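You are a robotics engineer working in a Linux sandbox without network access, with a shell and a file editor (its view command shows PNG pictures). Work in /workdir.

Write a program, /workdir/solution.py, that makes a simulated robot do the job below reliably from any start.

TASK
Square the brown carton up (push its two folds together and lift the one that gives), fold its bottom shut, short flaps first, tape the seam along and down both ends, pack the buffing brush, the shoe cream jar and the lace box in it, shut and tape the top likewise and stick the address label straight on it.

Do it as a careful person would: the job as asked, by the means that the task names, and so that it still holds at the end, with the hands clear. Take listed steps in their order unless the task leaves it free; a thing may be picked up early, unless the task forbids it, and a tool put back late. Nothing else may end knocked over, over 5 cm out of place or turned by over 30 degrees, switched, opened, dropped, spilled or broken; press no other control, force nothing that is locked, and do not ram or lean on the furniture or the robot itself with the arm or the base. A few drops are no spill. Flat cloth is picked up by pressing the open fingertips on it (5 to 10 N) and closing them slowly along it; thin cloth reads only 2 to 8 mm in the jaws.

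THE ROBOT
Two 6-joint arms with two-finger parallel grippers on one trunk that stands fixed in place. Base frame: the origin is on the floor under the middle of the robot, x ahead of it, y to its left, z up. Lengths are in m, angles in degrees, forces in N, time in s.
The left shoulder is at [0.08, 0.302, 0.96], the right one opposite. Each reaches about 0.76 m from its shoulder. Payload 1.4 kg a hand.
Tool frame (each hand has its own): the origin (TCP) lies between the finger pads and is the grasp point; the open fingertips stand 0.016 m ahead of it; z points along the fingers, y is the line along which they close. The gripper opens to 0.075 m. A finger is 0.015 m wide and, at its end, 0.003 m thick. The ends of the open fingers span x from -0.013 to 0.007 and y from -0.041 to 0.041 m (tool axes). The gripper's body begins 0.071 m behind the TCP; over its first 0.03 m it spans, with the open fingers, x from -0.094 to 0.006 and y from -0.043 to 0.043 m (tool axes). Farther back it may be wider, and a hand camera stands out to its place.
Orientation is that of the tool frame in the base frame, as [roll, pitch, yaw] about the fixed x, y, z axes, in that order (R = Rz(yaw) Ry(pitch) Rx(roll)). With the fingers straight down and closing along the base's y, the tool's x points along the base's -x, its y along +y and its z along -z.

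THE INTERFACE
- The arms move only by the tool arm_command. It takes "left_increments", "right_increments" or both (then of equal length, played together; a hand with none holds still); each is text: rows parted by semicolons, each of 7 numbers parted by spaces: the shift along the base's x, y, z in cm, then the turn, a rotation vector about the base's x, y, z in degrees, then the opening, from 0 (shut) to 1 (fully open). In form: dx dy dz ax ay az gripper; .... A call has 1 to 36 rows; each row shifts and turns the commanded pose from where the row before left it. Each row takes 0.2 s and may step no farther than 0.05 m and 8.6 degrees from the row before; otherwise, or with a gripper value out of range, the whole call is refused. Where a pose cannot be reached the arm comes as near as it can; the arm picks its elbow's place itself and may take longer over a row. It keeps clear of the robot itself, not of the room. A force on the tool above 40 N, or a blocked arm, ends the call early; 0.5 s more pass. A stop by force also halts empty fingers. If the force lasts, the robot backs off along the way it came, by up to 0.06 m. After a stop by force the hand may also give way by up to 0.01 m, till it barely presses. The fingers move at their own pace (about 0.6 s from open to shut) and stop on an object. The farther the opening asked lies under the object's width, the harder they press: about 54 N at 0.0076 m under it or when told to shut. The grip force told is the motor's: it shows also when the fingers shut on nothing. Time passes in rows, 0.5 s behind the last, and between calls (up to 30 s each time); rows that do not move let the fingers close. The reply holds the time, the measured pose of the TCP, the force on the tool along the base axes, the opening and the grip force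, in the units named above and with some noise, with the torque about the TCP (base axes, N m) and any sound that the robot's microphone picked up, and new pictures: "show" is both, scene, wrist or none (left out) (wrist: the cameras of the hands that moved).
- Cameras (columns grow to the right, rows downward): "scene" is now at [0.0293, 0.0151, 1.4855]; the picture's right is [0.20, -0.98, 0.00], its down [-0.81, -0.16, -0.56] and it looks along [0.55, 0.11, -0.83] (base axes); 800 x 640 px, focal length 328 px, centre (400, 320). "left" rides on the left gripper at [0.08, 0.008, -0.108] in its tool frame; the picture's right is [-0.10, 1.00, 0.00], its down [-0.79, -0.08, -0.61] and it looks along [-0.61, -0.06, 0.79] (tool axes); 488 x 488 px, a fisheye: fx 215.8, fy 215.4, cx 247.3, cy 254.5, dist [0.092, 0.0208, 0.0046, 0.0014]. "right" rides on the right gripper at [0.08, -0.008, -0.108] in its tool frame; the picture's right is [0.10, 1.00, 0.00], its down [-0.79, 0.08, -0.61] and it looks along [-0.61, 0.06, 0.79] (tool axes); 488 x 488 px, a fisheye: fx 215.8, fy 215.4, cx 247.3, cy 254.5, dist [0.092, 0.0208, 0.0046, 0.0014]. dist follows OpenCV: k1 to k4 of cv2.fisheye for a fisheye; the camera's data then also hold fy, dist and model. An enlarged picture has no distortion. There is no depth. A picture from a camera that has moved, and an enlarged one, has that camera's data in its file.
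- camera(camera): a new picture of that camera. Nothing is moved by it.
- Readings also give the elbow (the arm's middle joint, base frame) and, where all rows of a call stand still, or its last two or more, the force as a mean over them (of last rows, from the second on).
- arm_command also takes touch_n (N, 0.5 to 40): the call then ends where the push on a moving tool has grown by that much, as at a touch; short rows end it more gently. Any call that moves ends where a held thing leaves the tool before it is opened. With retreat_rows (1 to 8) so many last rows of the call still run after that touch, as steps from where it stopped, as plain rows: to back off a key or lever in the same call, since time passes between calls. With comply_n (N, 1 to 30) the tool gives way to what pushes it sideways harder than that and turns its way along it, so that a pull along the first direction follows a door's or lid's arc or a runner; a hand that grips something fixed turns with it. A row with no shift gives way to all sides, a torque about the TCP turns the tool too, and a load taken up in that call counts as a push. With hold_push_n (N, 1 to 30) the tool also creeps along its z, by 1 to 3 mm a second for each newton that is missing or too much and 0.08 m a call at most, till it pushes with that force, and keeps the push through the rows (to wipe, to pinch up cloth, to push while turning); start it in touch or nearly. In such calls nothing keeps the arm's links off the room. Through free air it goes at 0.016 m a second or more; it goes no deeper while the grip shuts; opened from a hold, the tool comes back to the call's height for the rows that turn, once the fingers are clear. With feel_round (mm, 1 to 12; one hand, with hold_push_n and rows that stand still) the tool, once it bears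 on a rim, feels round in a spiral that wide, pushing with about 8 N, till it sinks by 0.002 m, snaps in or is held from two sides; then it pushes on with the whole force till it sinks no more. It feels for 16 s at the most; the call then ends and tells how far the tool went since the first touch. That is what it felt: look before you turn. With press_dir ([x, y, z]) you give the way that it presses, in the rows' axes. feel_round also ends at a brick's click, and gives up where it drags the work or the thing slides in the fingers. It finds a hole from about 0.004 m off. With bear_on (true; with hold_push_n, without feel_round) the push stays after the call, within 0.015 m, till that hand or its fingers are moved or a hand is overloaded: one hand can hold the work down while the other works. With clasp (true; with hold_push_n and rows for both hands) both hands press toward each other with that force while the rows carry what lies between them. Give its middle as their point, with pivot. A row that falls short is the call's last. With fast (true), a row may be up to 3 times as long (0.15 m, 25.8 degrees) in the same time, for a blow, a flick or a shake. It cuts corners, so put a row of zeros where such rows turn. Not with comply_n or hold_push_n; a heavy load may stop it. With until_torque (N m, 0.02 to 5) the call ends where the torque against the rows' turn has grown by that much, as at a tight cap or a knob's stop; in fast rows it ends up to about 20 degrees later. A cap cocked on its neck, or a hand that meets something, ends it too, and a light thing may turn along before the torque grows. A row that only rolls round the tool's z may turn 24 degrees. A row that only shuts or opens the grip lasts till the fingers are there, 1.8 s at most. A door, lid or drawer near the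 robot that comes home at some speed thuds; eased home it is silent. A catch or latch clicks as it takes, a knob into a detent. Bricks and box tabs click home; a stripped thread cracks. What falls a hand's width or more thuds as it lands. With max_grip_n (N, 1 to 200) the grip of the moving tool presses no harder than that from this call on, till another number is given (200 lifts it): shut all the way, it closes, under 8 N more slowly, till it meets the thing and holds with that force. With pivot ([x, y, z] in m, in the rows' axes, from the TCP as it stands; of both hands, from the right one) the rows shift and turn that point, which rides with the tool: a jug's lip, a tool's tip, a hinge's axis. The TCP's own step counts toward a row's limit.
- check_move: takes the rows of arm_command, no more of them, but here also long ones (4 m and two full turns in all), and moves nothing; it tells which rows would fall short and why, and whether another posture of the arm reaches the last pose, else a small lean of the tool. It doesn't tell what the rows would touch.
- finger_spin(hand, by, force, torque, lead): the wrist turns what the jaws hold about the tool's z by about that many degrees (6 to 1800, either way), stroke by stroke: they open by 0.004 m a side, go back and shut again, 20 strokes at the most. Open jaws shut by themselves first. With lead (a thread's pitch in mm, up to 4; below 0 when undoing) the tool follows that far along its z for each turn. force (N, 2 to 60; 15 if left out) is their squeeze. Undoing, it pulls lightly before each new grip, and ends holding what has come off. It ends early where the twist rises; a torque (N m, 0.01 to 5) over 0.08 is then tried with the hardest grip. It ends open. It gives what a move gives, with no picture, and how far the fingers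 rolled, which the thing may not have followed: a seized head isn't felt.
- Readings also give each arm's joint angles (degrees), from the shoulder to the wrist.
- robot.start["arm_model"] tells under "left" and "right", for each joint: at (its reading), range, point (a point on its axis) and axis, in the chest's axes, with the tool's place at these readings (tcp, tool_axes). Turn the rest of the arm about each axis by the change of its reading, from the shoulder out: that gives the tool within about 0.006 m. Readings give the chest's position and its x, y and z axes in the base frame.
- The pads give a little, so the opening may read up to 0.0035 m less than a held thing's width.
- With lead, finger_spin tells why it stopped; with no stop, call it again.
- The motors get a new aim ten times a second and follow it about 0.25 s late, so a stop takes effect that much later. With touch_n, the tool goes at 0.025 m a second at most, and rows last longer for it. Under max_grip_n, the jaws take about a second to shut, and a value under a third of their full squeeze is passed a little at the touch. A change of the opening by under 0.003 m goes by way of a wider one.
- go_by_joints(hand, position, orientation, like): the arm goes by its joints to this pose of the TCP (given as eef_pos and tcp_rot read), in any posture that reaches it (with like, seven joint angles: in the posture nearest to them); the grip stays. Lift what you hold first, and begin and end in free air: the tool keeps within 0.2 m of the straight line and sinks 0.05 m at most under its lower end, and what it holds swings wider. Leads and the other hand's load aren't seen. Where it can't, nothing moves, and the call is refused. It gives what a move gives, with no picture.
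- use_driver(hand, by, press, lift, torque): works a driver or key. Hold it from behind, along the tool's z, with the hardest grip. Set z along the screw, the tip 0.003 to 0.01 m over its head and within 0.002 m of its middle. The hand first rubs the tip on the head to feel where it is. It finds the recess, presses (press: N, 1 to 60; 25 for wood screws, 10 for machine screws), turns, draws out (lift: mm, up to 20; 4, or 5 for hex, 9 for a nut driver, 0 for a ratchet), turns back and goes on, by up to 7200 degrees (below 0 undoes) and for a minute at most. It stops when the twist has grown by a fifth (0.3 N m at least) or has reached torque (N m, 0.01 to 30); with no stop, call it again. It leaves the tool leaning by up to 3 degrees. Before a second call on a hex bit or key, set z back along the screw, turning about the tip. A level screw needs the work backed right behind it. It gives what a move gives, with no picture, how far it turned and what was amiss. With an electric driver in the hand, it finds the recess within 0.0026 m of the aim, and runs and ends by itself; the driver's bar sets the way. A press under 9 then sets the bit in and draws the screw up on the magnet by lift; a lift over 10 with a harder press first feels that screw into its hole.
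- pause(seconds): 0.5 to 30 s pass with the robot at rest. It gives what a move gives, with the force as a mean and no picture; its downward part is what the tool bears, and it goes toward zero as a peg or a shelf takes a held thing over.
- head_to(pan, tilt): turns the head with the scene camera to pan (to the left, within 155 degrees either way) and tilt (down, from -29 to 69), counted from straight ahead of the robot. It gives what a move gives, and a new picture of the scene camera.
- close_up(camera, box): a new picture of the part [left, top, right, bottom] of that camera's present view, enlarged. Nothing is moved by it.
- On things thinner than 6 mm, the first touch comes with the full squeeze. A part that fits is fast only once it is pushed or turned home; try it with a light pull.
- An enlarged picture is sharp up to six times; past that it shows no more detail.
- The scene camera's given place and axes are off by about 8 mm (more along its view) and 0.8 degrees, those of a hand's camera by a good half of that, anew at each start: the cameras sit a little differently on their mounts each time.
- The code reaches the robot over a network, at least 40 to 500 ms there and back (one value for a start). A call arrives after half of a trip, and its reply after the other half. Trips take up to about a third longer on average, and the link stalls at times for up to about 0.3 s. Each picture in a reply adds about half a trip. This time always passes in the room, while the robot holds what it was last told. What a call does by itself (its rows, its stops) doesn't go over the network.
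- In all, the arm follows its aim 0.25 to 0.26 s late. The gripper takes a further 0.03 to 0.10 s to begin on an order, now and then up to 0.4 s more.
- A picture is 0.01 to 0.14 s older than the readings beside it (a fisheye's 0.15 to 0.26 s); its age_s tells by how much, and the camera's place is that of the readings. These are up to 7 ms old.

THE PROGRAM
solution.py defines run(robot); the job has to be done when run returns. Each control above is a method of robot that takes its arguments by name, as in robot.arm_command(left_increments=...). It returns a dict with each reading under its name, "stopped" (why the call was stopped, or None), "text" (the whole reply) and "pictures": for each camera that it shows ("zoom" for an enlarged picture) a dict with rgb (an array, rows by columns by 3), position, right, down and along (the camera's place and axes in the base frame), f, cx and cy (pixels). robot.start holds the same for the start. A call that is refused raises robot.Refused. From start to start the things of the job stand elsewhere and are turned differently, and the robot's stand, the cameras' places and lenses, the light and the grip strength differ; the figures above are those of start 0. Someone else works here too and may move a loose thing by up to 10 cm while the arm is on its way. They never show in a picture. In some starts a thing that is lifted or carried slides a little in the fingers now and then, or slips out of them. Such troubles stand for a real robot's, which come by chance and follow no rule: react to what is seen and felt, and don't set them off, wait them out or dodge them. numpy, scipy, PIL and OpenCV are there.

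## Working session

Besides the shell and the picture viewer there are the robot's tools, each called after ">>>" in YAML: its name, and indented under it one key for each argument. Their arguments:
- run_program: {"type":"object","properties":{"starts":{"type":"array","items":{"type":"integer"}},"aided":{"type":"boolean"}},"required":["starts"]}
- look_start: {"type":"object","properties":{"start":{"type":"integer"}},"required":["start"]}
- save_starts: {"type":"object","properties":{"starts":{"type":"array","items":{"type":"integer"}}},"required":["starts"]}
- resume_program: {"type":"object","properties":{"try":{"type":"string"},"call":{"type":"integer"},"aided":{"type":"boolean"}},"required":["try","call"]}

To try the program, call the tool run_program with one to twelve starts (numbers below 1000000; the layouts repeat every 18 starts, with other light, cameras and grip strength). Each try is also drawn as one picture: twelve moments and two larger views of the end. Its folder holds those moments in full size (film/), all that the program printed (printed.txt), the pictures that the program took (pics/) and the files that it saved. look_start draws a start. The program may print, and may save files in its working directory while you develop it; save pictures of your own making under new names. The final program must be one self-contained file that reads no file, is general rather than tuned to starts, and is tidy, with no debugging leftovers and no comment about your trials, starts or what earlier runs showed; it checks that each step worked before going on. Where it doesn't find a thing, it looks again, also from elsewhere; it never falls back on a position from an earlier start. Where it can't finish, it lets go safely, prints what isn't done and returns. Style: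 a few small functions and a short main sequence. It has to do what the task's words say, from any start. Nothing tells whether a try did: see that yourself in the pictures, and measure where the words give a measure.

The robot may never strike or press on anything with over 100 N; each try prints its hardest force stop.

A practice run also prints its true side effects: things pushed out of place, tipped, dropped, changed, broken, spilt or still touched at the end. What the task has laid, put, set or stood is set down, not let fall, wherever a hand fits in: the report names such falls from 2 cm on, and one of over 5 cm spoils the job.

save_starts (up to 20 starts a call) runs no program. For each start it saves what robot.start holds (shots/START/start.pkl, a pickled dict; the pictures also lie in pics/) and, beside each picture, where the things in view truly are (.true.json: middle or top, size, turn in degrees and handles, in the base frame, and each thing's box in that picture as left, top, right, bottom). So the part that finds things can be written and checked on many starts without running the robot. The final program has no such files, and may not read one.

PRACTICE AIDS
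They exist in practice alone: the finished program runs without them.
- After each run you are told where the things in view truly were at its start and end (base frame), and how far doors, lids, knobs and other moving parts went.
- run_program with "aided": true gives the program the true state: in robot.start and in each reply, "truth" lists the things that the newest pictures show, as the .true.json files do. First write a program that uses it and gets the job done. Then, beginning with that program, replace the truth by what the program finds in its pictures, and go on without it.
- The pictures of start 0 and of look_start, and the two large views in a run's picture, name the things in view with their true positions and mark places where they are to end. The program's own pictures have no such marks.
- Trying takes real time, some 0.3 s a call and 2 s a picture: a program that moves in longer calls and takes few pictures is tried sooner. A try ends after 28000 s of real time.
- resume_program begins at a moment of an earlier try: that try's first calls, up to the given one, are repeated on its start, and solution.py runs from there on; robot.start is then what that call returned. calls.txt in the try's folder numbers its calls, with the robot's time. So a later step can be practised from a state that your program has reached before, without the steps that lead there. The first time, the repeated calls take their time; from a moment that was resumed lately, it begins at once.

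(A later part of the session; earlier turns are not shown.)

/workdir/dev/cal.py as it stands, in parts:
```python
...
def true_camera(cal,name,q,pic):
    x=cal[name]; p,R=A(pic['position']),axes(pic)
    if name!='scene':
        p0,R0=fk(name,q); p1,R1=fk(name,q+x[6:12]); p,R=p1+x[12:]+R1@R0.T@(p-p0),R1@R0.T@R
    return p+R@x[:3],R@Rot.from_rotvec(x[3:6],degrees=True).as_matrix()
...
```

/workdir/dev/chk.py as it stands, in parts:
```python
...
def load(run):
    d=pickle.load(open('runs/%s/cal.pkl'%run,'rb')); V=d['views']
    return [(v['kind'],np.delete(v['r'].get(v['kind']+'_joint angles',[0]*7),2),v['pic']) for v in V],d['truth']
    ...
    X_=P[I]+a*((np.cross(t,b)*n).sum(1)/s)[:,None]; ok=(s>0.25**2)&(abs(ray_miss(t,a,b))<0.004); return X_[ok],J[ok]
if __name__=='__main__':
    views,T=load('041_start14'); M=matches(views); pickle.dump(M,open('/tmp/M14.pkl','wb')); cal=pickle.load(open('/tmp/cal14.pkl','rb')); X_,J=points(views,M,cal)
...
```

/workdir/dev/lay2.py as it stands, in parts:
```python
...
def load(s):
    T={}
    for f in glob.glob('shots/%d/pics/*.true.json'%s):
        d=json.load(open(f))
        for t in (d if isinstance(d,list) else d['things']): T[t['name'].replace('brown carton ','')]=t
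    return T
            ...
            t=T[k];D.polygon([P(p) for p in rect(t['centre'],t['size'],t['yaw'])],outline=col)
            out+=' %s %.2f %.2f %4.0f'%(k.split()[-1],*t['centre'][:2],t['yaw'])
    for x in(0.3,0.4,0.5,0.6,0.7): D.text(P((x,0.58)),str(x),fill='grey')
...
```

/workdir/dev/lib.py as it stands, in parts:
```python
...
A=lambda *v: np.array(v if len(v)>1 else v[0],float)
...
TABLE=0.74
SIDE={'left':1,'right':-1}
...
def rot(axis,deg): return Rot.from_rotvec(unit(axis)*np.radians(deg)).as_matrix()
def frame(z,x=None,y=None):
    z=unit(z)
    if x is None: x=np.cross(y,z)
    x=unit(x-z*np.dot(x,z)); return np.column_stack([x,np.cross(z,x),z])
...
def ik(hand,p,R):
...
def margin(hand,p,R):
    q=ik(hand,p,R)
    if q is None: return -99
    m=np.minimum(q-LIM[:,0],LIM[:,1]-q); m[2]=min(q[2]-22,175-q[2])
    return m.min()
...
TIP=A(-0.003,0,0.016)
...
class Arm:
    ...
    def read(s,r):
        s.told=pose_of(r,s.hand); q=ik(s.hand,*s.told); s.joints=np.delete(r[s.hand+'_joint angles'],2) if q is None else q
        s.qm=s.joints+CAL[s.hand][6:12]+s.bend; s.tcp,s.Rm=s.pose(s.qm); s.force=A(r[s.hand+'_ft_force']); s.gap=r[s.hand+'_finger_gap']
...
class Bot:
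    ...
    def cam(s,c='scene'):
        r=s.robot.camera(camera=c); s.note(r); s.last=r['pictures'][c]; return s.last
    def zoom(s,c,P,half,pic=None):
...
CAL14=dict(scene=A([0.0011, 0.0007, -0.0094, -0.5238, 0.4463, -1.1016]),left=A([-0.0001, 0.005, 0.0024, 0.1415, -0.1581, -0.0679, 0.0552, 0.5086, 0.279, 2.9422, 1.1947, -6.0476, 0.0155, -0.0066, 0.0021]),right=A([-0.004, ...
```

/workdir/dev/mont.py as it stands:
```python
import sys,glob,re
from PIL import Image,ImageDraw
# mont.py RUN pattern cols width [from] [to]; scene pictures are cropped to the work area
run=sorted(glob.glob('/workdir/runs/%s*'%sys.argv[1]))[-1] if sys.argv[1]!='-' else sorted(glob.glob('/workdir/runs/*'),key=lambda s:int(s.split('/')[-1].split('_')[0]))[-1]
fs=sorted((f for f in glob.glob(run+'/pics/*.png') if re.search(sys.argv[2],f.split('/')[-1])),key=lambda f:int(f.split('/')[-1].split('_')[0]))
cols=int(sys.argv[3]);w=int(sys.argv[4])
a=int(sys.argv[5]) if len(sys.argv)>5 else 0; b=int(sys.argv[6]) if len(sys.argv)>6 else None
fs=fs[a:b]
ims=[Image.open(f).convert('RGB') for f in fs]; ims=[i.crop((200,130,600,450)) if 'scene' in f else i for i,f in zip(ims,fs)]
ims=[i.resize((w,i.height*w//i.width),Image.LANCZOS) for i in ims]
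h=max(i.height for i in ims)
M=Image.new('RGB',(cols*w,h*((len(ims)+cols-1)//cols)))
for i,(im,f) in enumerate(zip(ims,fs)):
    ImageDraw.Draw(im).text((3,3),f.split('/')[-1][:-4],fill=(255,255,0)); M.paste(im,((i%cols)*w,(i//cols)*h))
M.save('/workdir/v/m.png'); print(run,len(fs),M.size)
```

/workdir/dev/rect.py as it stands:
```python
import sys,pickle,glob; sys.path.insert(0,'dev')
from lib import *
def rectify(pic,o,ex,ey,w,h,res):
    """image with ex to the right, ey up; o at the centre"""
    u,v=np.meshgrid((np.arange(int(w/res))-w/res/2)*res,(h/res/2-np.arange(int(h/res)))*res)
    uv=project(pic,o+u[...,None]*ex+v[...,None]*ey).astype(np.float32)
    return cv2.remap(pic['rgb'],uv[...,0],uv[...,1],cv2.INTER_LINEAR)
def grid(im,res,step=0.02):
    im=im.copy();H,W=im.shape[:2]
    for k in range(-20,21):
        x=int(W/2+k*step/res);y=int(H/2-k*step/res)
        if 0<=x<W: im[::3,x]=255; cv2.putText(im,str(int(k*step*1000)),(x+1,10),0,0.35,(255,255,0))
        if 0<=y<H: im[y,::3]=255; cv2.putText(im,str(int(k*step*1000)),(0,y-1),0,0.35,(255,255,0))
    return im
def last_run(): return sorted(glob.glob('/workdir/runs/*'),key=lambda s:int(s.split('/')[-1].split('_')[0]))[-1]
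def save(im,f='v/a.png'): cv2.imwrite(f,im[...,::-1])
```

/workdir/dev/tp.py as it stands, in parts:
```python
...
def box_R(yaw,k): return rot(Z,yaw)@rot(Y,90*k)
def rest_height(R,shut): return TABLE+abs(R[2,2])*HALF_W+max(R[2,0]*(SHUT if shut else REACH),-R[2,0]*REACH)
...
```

>>> run_program:
  starts: [14]
  aided: true

```text
start 14: the program ran to its end; ended at 12 s after 11 calls; force stops 0; side effects: none; picture: runs/064_start14/film.png
truly, at the start (base frame, m): buffing brush middle [0.392, 0.166, 0.757], turned -3.0 degrees; brown carton inside top [0.372, -0.023, 0.818], turned -85.0 degrees; shoe cream jar middle [0.402, -0.534, 0.76], turned -166.0 degrees; lace box middle [0.396, 0.291, 0.752], turned 132.0 degrees; address label middle [0.518, 0.237, 0.815], turned -98.0 degrees; brown carton back bottom flap middle [0.341, -0.176, 0.751], turned to 0.0 degrees (shut 90.0, open 0.0); brown carton front bottom flap middle [0.328, -0.027, 0.742], turned to 0.0 degrees (shut 90.0, open 0.0); brown carton left bottom flap middle [0.329, 0.009, 0.748], turned to 0.0 degrees (shut 90.0, open 0.0); brown carton back wall middle [0.429, -0.169, 0.751], turned to 178.0 degrees (shut 90.0, open 0.0); brown carton left wall middle [0.413, 0.016, 0.748], turned to 2.0 degrees (shut 90.0, open 0.0); brown carton back top flap middle [0.518, -0.161, 0.751], turned to 0.0 degrees (shut 90.0, open 0.0); brown carton front top flap middle [0.505, -0.012, 0.742], turned to 0.0 degrees (shut 90.0, open 0.0); brown carton left top flap middle [0.498, 0.023, 0.748], turned to 0.0 degrees (shut 90.0, open 0.0); label feeder middle [0.543, 0.233, 0.777], turned -98.0 degrees; red tape gun middle [0.556, -0.381, 0.769], turned 8.0 degrees; leaflet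 middle [0.736, -0.05, 0.873], turned -89.0 degrees
truly, at the end (base frame, m): buffing brush middle [0.392, 0.166, 0.757], turned -3.0 degrees; brown carton inside top [0.372, -0.023, 0.818], turned -85.0 degrees; shoe cream jar middle [0.402, -0.534, 0.76], turned -166.0 degrees; lace box middle [0.396, 0.291, 0.752], turned 132.0 degrees; address label middle [0.518, 0.237, 0.815], turned -98.0 degrees; brown carton left bottom flap middle [0.329, 0.009, 0.748], turned to 0.0 degrees (shut 90.0, open 0.0); brown carton front bottom flap middle [0.328, -0.027, 0.742], turned to 0.0 degrees (shut 90.0, open 0.0); brown carton left wall middle [0.413, 0.016, 0.748], turned to 2.0 degrees (shut 90.0, open 0.0); brown carton right bottom flap middle [0.348, -0.211, 0.744], turned to -0.0 degrees (shut 90.0, open 0.0); red tape gun middle [0.556, -0.381, 0.769], turned 8.0 degrees; brown carton left top flap middle [0.498, 0.023, 0.748], turned to 0.0 degrees (shut 90.0, open 0.0); brown carton back bottom flap middle [0.341, -0.176, 0.751], turned to 0.0 degrees (shut 90.0, open 0.0); brown carton right wall middle [0.432, -0.204, 0.744], turned to 2.0 degrees (shut 90.0, open 0.0); brown carton front top flap middle [0.505, -0.012, 0.742], turned to 0.0 degrees (shut 90.0, open 0.0); label feeder middle [0.543, 0.233, 0.777], turned -98.0 degrees; brown carton back wall middle [0.429, -0.169, 0.751], turned to 178.0 degrees (shut 90.0, open 0.0)
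truly, parts that move: brown carton back bottom flap turns from 90 (shut) to 0 (open) degrees: 0 at the start, 0 to 0 on the way, 0 at the end; brown carton front bottom flap turns from 90 (shut) to 0 (open) degrees: 0 at the start, 0 to 0 on the way, 0 at the end; brown carton left bottom flap turns from 90 (shut) to 0 (open) degrees: 0 at the start, 0 to 0 on the way, 0 at the end; brown carton back wall turns from 90 (shut) to 0 (open) degrees: 178 at the start, 178 to 178 on the way, 178 at the end; brown carton left wall turns from 90 (shut) to 0 (open) degrees: 2 at the start, 2 to 2 on the way, 2 at the end; brown carton back top flap turns from 90 (shut) to 0 (open) degrees: 0 at the start, 0 to 0 on the way, 0 at the end; brown carton front top flap turns from 90 (shut) to 0 (open) degrees: 0 at the start, 0 to 0 on the way, 0 at the end; brown carton left top flap turns from 90 (shut) to 0 (open) degrees: 0 at the start, 0 to 0 on the way, 0 at the end
gun [0.556, -0.381, 0.769] 8.0 0
```

```bash
cd /workdir; python3 dev/mont.py - 'zoom' 3 640
```

```text
/workdir/runs/064_start14 3 (1920, 640)
```

```bash
cd /workdir; cat > /tmp/t.py <<'E'
import os,pickle,glob; os.chdir('/workdir')
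for f in('rect','cal'): exec(open('dev/%s.py'%f).read())
D=pickle.load(open(glob.glob('runs/064_start14/**/gun.pkl',recursive=True)[0],'rb')); ims=[]
G=rot(Z,8); c=A(0.556,-0.381,0.769)
for q,pic in D[:2]:
    p,R=true_camera(CAL14,'right',q,pic); pic=dict(pic,position=p,right=R[:,0],down=R[:,1],along=R[:,2])
    ims.append(grid(rectify(pic,c+G@A(0.12,-0.02,0.027),G@X,G@Y,0.12,0.12,0.0002),0.0002,0.01))
    ims.append(cv2.resize(pic['rgb'],(600,600)))
save(np.vstack([np.hstack(ims[:2]),np.hstack(ims[2:])]))
E
python3 /tmp/t.py
```

```text
(no output)
```

View /workdir/v/a.png

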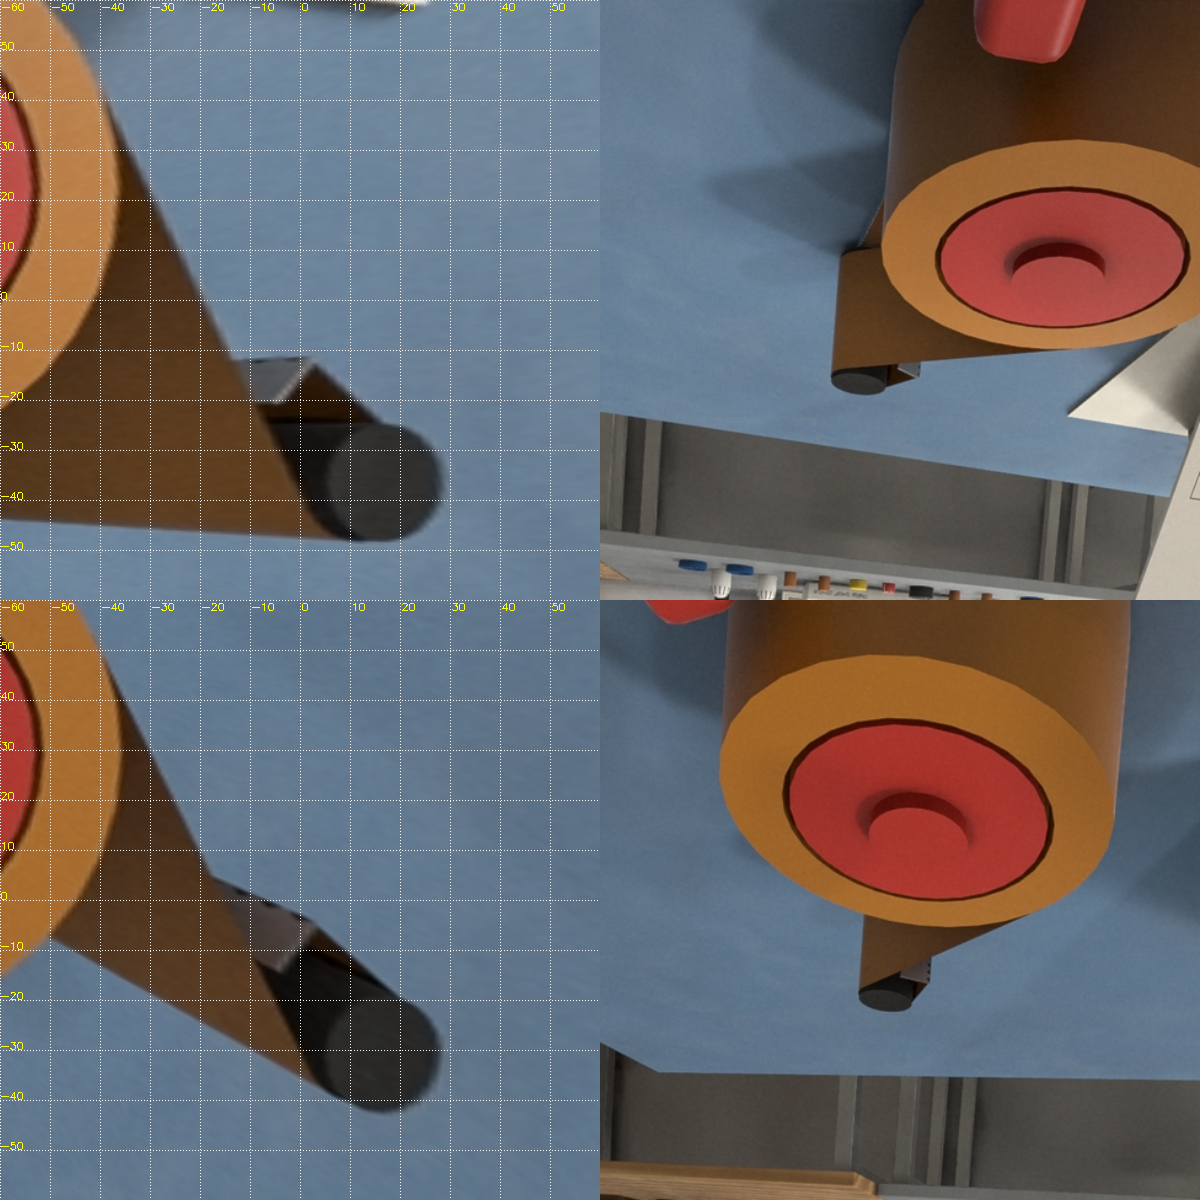

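```bash
cd /workdir; python3 dev/mont.py 063_start14 '(29[1-9]|30.)_scene' 3 600; grep -n . runs/063_start14/calls.txt | sed -n '225,280p' | awk '{printf "%s:%s:%s ", $1,$2,substr($4,1,3)}'
```

```text
/workdir/runs/063_start14 7 (1800, 1440)
225:225:379.5:arm 226:226:379.9:cam 227:227:380.4:clo 228:228:381.8:arm 229:229:386.5:arm 230:230:387.8:arm 231:231:389.4:arm 232:232:391.1:arm 233:233:392.6:arm 234:234:394.8:arm 235:235:398.3:arm 236:236:398.7:cam 237:237:399.2:clo 238:238:403.9:arm 239:239:405.5:arm 240:240:406.6:arm 241:241:406.9:cam 242:242:408.3:arm 243:243:409.6:arm 244:244:411.2:arm 245:245:413.7:arm 246:246:414.0:cam 247:247:417.1:arm 248:248:418.4:arm 249:249:420.2:arm 250:250:424.3:arm 251:251:424.6:cam 252:252:427.2:arm 253:253:427.6:cam 254:254:428.1:cam 255:255:434.1:arm 256:256:435.2:arm 257:257:436.8:arm 258:258:438.5:arm 259:259:443.3:arm 260:260:443.6:cam 261:261:445.3:arm 262:262:445.6:cam 263:263:448.1:arm 264:264:450.8:arm 265:265:451.1:cam 266:266:451.7:cam 267:267:455.7:arm 268:268:456.7:arm 269:269:458.4:arm 270:270:460.0:arm 271:271:464.9:arm 272:272:465.2:cam 273:273:467.1:arm 274:274:467.5:cam 275:275:470.9:arm 276:276:474.0:arm 277:277:474.3:cam 
```

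View /workdir/v/m.png

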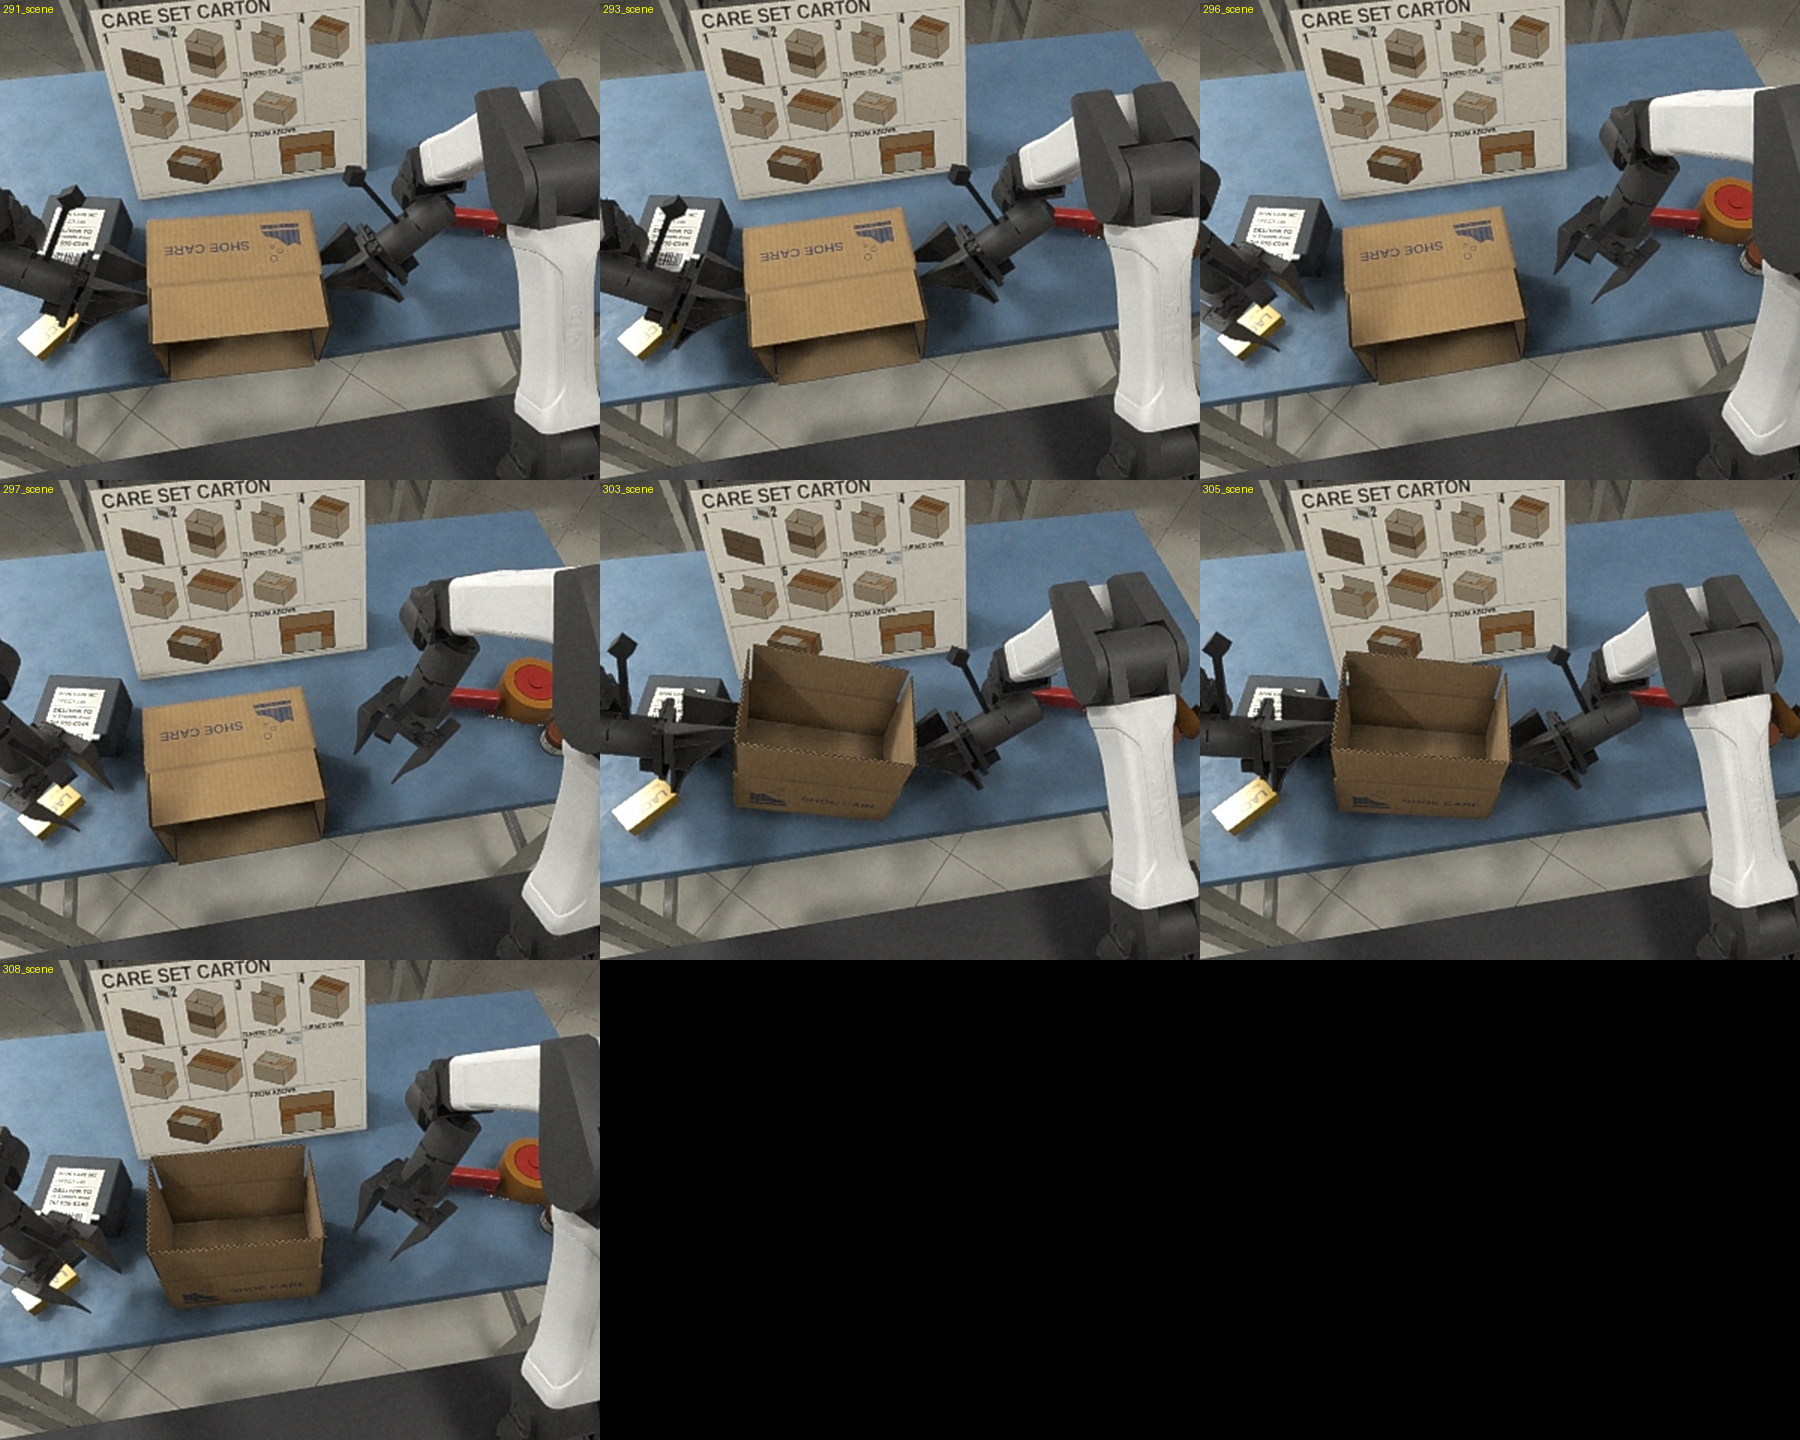

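```bash
cd /workdir; cat > dev/lay3.py <<'E'
import os,pickle,glob,json; os.chdir('/workdir')
exec(open('dev/rect.py').read())
def load(s):
    T={}
    for f in glob.glob('shots/%d/pics/*.true.json'%s):
        d=json.load(open(f))
        for t in (d if isinstance(d,list) else d['things']): T[t['name'].replace('brown carton ','')]=t
    return T
def rect(c,sz,yaw):
    a=np.radians(yaw);u=np.array([np.cos(a),np.sin(a)]);v=np.array([-u[1],u[0]])
    return np.array([np.array(c[:2])+i*u*sz[0]/2+j*v*sz[1]/2 for i,j in((1,1),(1,-1),(-1,-1),(-1,1))])
if __name__=='__main__':
  res=0.0026; ims=[]; L={}
  for s in range(18):
    st=pickle.load(open('shots/%d/start.pkl'%s,'rb')); pic=st['pictures']['scene']; T=load(s)
    o=A(0.55,0,TABLE); im=rectify(pic,o,-Y,X,1.6,0.85,res); H,W=im.shape[:2]
    P=lambda p:np.stack([W/2-p[...,1]/res,H/2-(p[...,0]-0.55)/res],-1).round().astype(np.int32)
    f=im.astype(float); blue=((f[...,2]>1.22*f[...,0]+4)).astype(np.uint8); blue=cv2.morphologyEx(blue,cv2.MORPH_OPEN,np.ones((5,5)))
    n,lab,stt,_=cv2.connectedComponentsWithStats(blue); keep=np.isin(lab,[i for i in range(1,n) if stt[i,4]>1500])
    vs,us=np.nonzero(keep); xy=np.c_[0.55+(H/2-vs)*res,(W/2-us)*res]
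    best=None
    for yaw in np.arange(-20,20,0.25):
        Q=xy@rot(Z,yaw)[:2,:2]; lo=np.percentile(Q[:,0],0.3); sc=Q[:,0].mean()-lo
        if best is None or sc<best[0]: best=(sc,yaw,lo,np.percentile(Q[:,1],0.1),np.percentile(Q[:,1],99.9))
    _,yaw,lo,r,l=best; F=rot(Z,yaw)[:2,:2]
    cv2.polylines(im,[P(np.array([[lo,r],[lo,l],[lo+0.72,l],[lo+0.72,r]])@F.T)],True,(255,255,0))
    w=T['back wall']; a=-np.array(w['axis'][:2]); lv=np.array([-a[1],a[0]]); c=np.array(w['pivot'][:2])+lv*0.185; cy=np.degrees(np.arctan2(a[1],a[0]))
    cv2.polylines(im,[P(rect(c,(0.254,0.37),cy))],True,(255,128,0))
    out='%2d edge %.3f yaw %5.1f y %.2f %.2f | flat %.2f %.2f %3.0f |'%(s,lo,yaw,r,l,*c,cy); L[s]=dict(table=(lo,yaw,r,l),flat=(c,cy))
    for k,col in(('red tape gun',(255,0,0)),('label feeder',(255,255,255)),('leaflet',(255,0,255)),('buffing brush',(0,255,0)),('lace box',(255,220,0)),('shoe cream jar',(0,255,255))):
        if k in T:
            t=T[k]; cv2.polylines(im,[P(rect(t['centre'],t['size'],t['yaw']))],True,col); L[s][k]=t
            out+=' %s %.2f %.2f %4.0f'%(k.split()[-1][:4],*t['centre'][:2],t['yaw'])
    cv2.circle(im,tuple(map(int,P(A(0.4,0)))),3,(255,255,255),-1); cv2.putText(im,str(s),(5,20),0,0.7,(255,255,0),2); ims.append(im); print(out)
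  save(np.vstack([np.hstack(ims[i:i+3]) for i in range(0,18,3)])); pickle.dump(L,open('dev/layouts.pkl','wb'))
E
python3 dev/lay3.py
```

```text
 0 edge 0.300 yaw   0.0 y -0.53 0.72 | flat 0.45 0.02 -20 | gun 0.54 -0.18   12 feed 0.61 0.42  -76 brus 0.44 0.36 -118 box 0.39 0.55  121 jar 0.56 -0.32   17
 1 edge 0.228 yaw  -0.5 y -0.60 0.61 | flat 0.43 -0.07  24 | gun 0.45 -0.33   -1 feed 0.53 0.30  -75 brus 0.37 0.18    0 box 0.34 0.30 -146 jar 0.51 -0.47   24
 2 edge 0.261 yaw  -0.8 y -0.57 0.65 | flat 0.44 0.04  -0 | gun 0.46 -0.25   10 feed 0.56 0.34  -90 brus 0.33 0.32 -153 box 0.33 0.42 -134 jar 0.34 -0.41  -11
 3 edge 0.306 yaw   0.5 y -0.60 0.68 | flat 0.45 -0.01 -19 | gun 0.55 -0.23    6 brus 0.43 0.30  -14 box 0.48 0.46   92 jar 0.55 -0.39 -154
 4 edge 0.205 yaw  -0.5 y -0.60 0.65 | flat 0.39 0.04  -0 | gun 0.41 -0.25   10 feed 0.51 0.34  -90 brus 0.29 0.29 -177 box 0.31 0.47  125 jar 0.42 -0.40  123
 5 edge 0.330 yaw   0.2 y -0.63 0.60 | flat 0.49 -0.04 -13 | gun 0.61 -0.29    2 brus 0.43 0.24 -156 box 0.47 0.38   17 jar 0.43 -0.47  -97
 6 edge 0.300 yaw   0.0 y -0.70 0.55 | flat 0.52 -0.00  77 | feed 0.68 0.23  -76 brus 0.43 0.23   34 box 0.54 0.36  -15 jar 0.50 -0.24 -142
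 7 edge 0.190 yaw   0.8 y -0.60 0.65 | flat 0.41 0.03   2 | gun 0.44 -0.26    1 feed 0.45 0.34  -91 brus 0.28 0.29  -11 box 0.28 0.39 -175 jar 0.47 -0.39   88
 8 edge 0.290 yaw  -0.5 y -0.58 0.41 | flat 0.49 0.04  -0 | gun 0.51 -0.25   10 feed 0.61 0.34  -90 brus 0.36 0.30  106 box 0.37 0.46  -25 jar 0.49 -0.44   90
 9 edge 0.259 yaw   0.0 y -0.60 0.52 | flat 0.44 -0.07  -0 | gun 0.46 -0.35   10 feed 0.56 0.23  -90 brus 0.32 0.20   94 box 0.37 0.33  157 jar 0.34 -0.49 -158
10 edge 0.191 yaw   0.0 y -0.61 0.54 | flat 0.39 -0.07  -0 | gun 0.41 -0.35   10 feed 0.51 0.23  -90 brus 0.27 0.21  -34 box 0.38 0.36  -94 jar 0.35 -0.53   30
11 edge 0.190 yaw  -0.2 y -0.56 0.55 | flat 0.39 -0.07  -0 | gun 0.41 -0.35   10 feed 0.51 0.23  -90 brus 0.36 0.17 -159 box 0.29 0.37   67 jar 0.35 -0.52   86
12 edge 0.069 yaw  19.8 y -0.91 -0.46 | flat 0.39 -0.02  -0 | gun 0.41 -0.30   10 feed 0.51 0.28  -90 brus 0.39 0.25  100 box 0.28 0.35  100 jar 0.42 -0.43   83
13 edge 0.201 yaw   1.5 y -0.60 0.26 | flat 0.39 -0.10  -3 | gun 0.44 -0.36   15 feed 0.52 0.19  -94 leaf 0.73 -0.07  -91 brus 0.35 0.16   52 box 0.33 0.32  134 jar 0.30 -0.53  -60
14 edge 0.303 yaw  -0.8 y -0.70 0.52 | flat 0.42 -0.09   5 | gun 0.56 -0.38    8 feed 0.54 0.23  -98 leaf 0.74 -0.05  -89 brus 0.39 0.17   -3 box 0.40 0.29  132 jar 0.40 -0.53 -166
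15 edge 0.300 yaw  -0.2 y -0.59 0.66 | flat 0.53 0.04  64 | gun 0.50 -0.18    4 brus 0.45 0.33    1 box 0.49 0.42 -110 jar 0.50 -0.30   28
16 edge 0.229 yaw  -0.5 y -0.69 0.55 | flat 0.48 -0.07   1 | gun 0.44 -0.33   10 leaf 0.74 -0.14  -93 brus 0.40 0.20  -44 box 0.41 0.34  -25 jar 0.33 -0.48 -180
17 edge 0.235 yaw   0.0 y -0.66 0.57 | flat 0.39 -0.02   6 | gun 0.43 -0.28    9 feed 0.56 0.31  -59 brus 0.38 0.25  -26 box 0.43 0.38   83 jar 0.49 -0.42 -149
```

View /workdir/v/a.png

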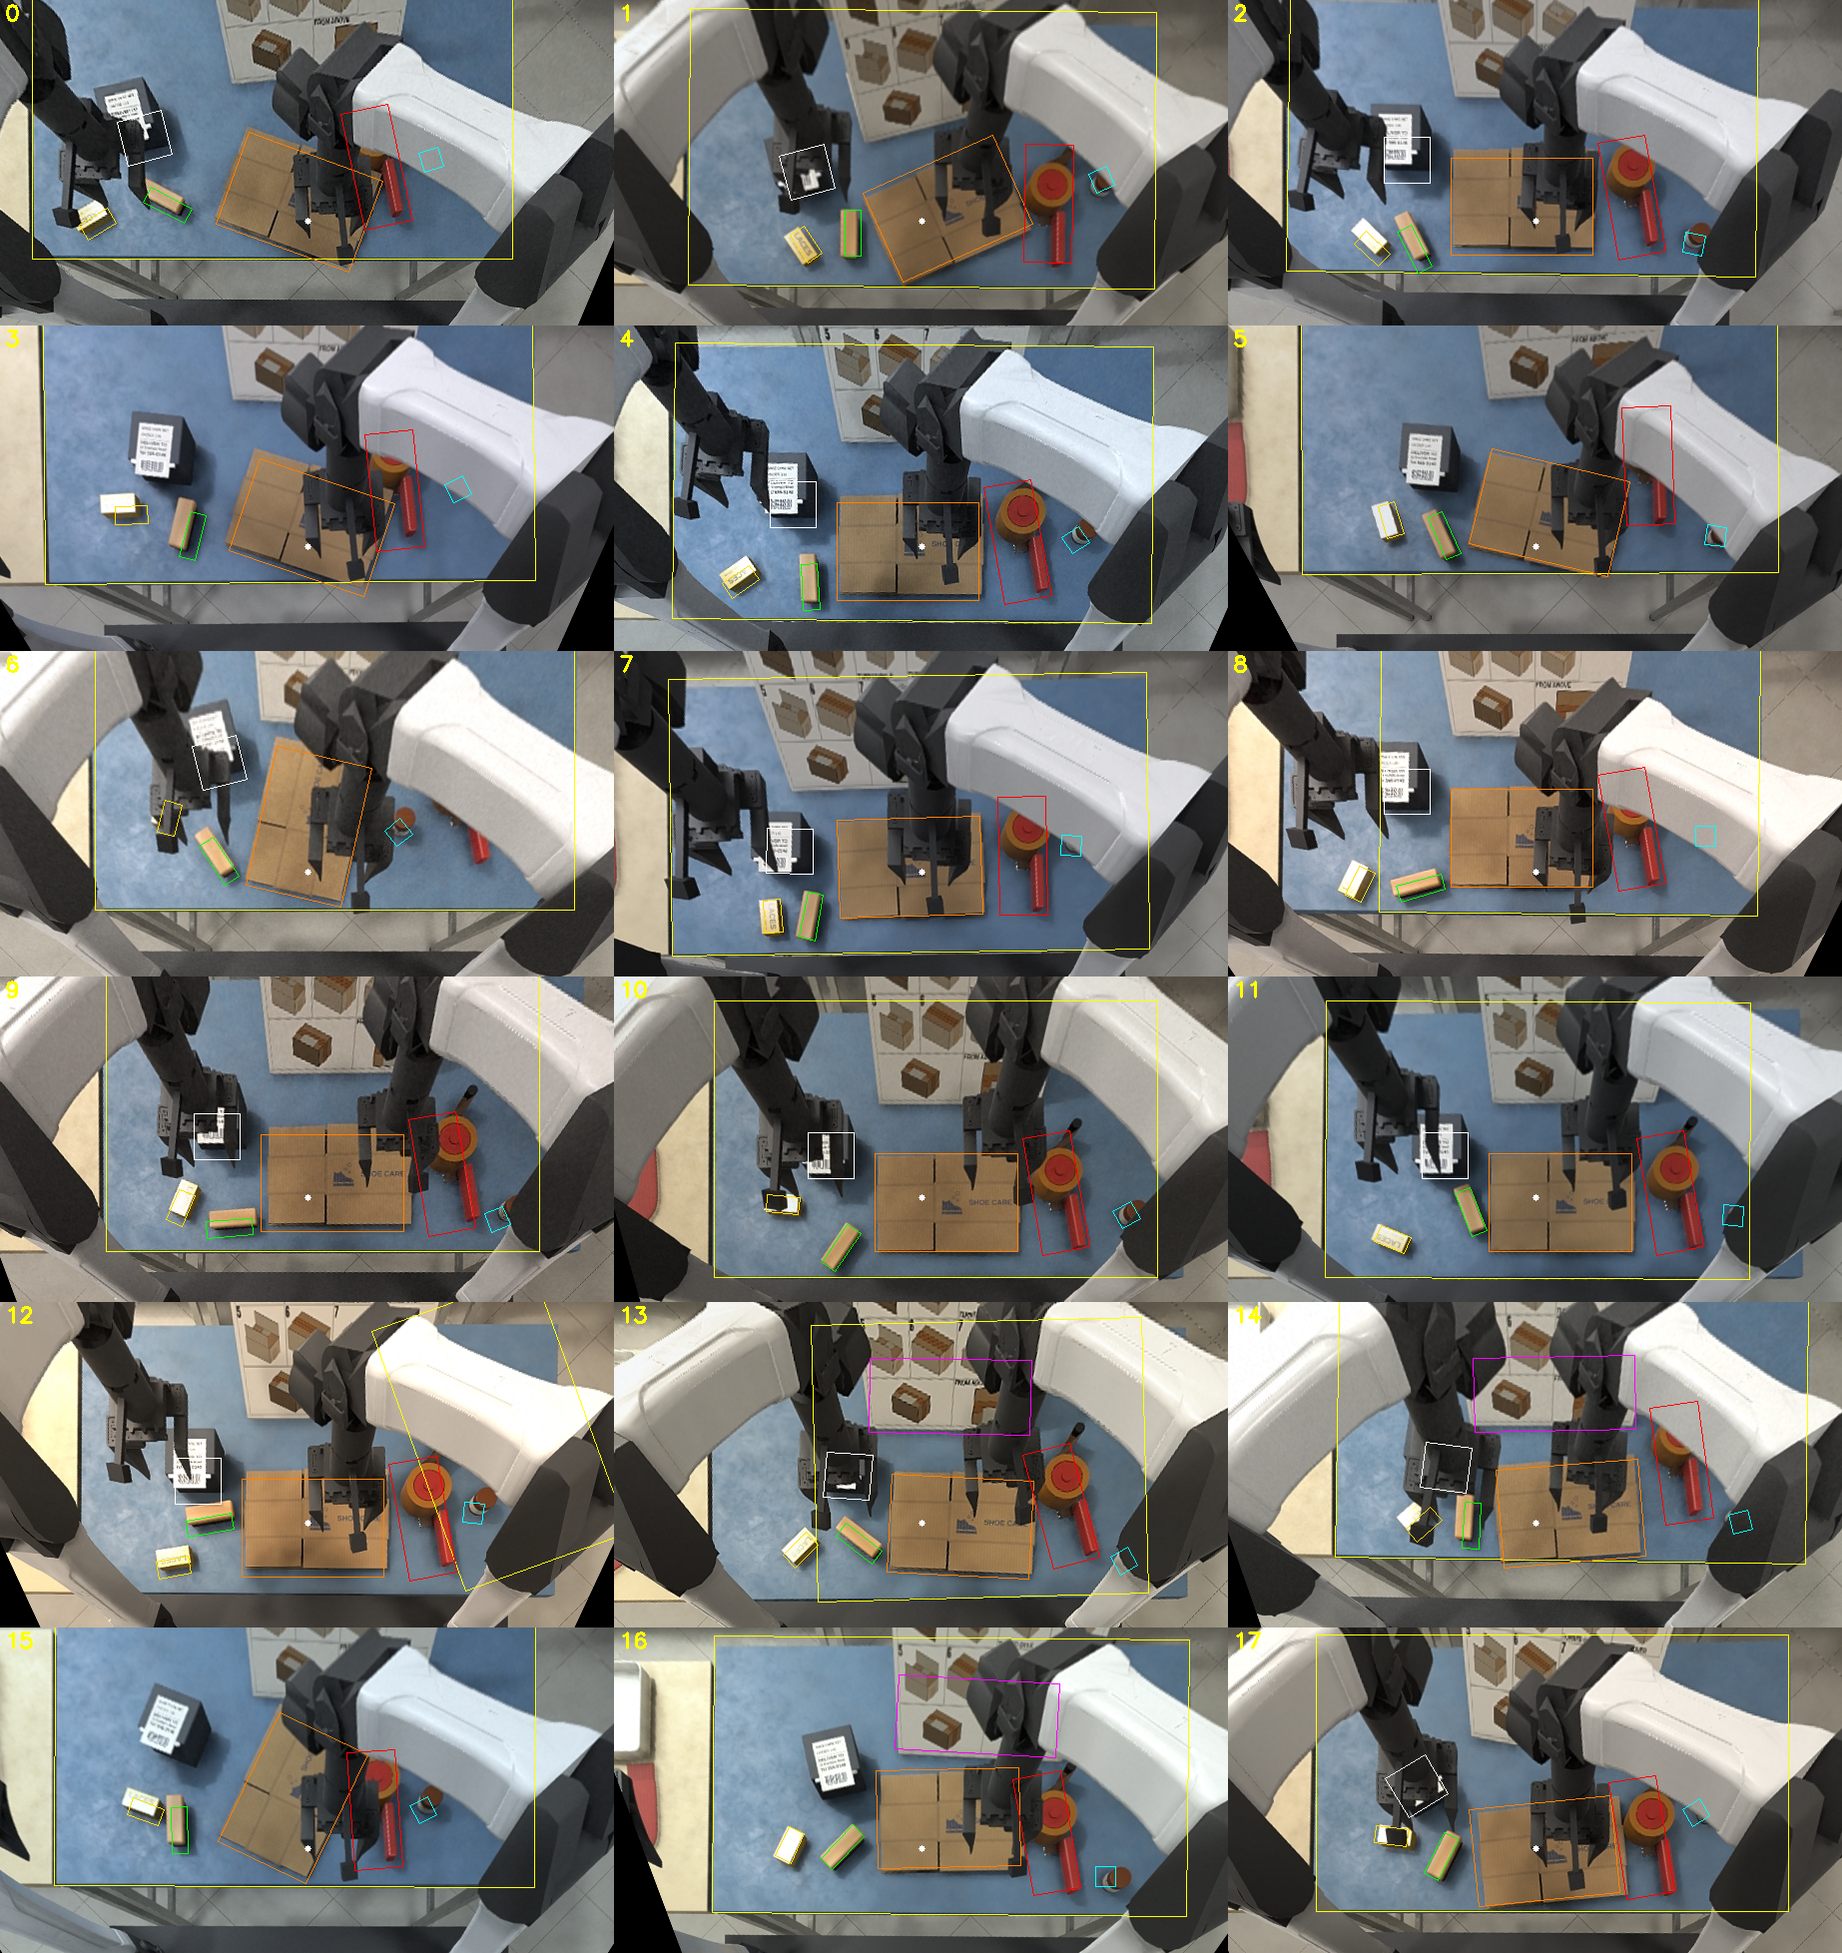

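```bash
cd /workdir; cat > /tmp/t.py <<'E'
import os,pickle,itertools; os.chdir('/workdir')
for f in('lib','lf','gun','tp'): exec(open('dev/%s.py'%f).read())
def hand_balls(hand,p,R,g):
    w=0.0375*g
    B=[(x,s*(w+y),z,r) for s in(1,-1) for x,y,z,r in((-0.003,0.002,0.01,0.006),(-0.03,0.008,-0.025,0.012),(-0.075,0.016,-0.058,0.014),(-0.006,0.016,-0.058,0.014))]
    B+=[(x,y,-0.086,0.017) for x in(-0.08,-0.044,-0.008) for y in(-0.028,0.028)]+[(-0.044,0,-0.125,0.035),(-0.044,0,-0.1663,0.045),(0.08,0,-0.108,0.02),(0.035,0,-0.125,0.01)]
    B=np.array(B); B[:,:3]=p+B[:,:3]@R.T; q=ik(hand,p,R)
    if q is None: return B
    s=SIDE[hand]; j1,j2,j4,j5,j6,j7=np.radians(q); e=A(np.cos(j1),-s*np.sin(j1),0); up=lambda t: np.sin(t)*e+np.cos(t)*Z
    w6=p+R@A(-0.044,0,-0.1663); w5=w6-0.074*up(j2+j4+j5)
    return np.vstack([B,[(*w5,0.045),(*(w5-0.08*up(j2+j4)),0.04)]])
def clearance(B,boxes):
    best=(B[:,2]-B[:,3]).min()-TABLE+0.01
    for c,Q,h in boxes:
        d=abs((B[:,:3]-c)@Q)-h; best=min(best,(np.linalg.norm(np.maximum(d,0),axis=1)+np.minimum(d.max(1),0)-B[:,3]).min())
    return best*1e3
def pose(h,xy,yaw,k,t,style,lift=0,out=0,shut=True):
    s=SIDE[h]; R=box_R(yaw,k+t); phi,iota,spot=style
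    C=A(*xy,rest_height(R,shut)+lift); T=box_R(yaw,phi/90+t)@frame(rot(Z,-s*iota)@X,y=-s*Z)
    return C+R@(X*spot+Y*s*(HALF_L+out))-T@TIP,T
marks=[(0,0,0.025),(0,0,0),(0.4,0.018,0),(0.7,0.018,0),(1,0,0),(1,0,0.025)]
if __name__=='__main__':
  for name,x,fe in(('14',0.39,(0.543,0.233,-8)),('13',0.34,(0.52,0.19,-4)),('7',0.33,(0.45,0.34,0))):
    Q=rot(Z,fe[2]); boxes=[(A(*fe[:2],0.7775),Q,A(0.06,0.06,0.0375)),(A(*fe[:2],0.815)-Q@X*0.07,Q,A(0.012,0.04,0.003))]
    for yaw,y in((0,0),(0,-0.03),(10,-0.03),(10,-0.06),(20,-0.05),(20,-0.08),(30,-0.08)):
        out=''
        for k in(1,2):
            for h in SIDE:
                res=[]
                for style in itertools.product(range(5,50,10),(35,45,55,65,75),(-0.012,)):
                    P=[pose(h,(x,y),yaw,k,m[0],style,*m[1:]) for m in marks]; m=min(margin(h,*p) for p in P)
                    if m<0: continue
                    cl=min(clearance(hand_balls(h,*p,0.85),boxes) for p in P); res.append((min(m,cl),round(m),round(cl),style[:2]))
                out+=' %-22s'%(str(max(res)[1:]).replace(' ','') if res else '-')
        print(name,yaw,y,out)
E
python3 /tmp/t.py
```

```text
14 0 0  (10,3,(45,75))         (19,23,(25,65))        (5,0,(25,55))          (16,27,(35,35))       
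14 0 -0.03  (15,7,(25,65))         (22,39,(25,55))        (2,4,(25,55))          (13,27,(35,35))       
14 10 -0.03  -                      (15,46,(15,55))        -                      (12,36,(25,35))       
14 10 -0.06  -                      (13,63,(15,45))        -                      (12,11,(15,55))       
14 20 -0.05  -                      (8,72,(5,45))          -                      (9,33,(15,35))        
14 20 -0.08  -                      (6,72,(5,45))          -                      (7,33,(15,35))        
14 30 -0.08  -                      -                      -                      (5,28,(5,35))         
13 0 0  (19,17,(45,65))        (19,19,(35,65))        (6,13,(35,45))         (10,19,(45,35))       
13 0 -0.03  (13,16,(45,65))        (15,19,(35,65))        (6,10,(35,35))         (12,13,(35,45))       
13 10 -0.03  -                      (15,56,(25,45))        -                      (13,20,(25,45))       
13 10 -0.06  -                      (13,63,(15,45))        -                      (18,20,(25,45))       
13 20 -0.05  -                      (13,78,(15,35))        -                      (15,28,(15,45))       
13 20 -0.08  -                      (11,78,(15,35))        -                      (12,33,(15,35))       
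13 30 -0.08  -                      (9,84,(5,35))          -                      (6,33,(15,35))        
7 0 0  (10,10,(35,55))        (19,17,(45,65))        (8,6,(45,35))          (8,19,(45,35))        
7 0 -0.03  (10,30,(45,45))        (14,19,(35,65))        (9,19,(45,35))         (9,13,(35,45))        
7 10 -0.03  -                      (16,39,(25,55))        -                      (13,13,(35,45))       
7 10 -0.06  -                      (13,56,(25,45))        -                      (20,20,(25,45))       
7 20 -0.05  -                      (15,78,(15,35))        -                      (15,28,(15,45))       
7 20 -0.08  -                      (13,78,(15,35))        -                      (11,28,(15,45))       
7 30 -0.08  -                      (8,84,(5,35))          -                      (9,33,(15,35))        
```

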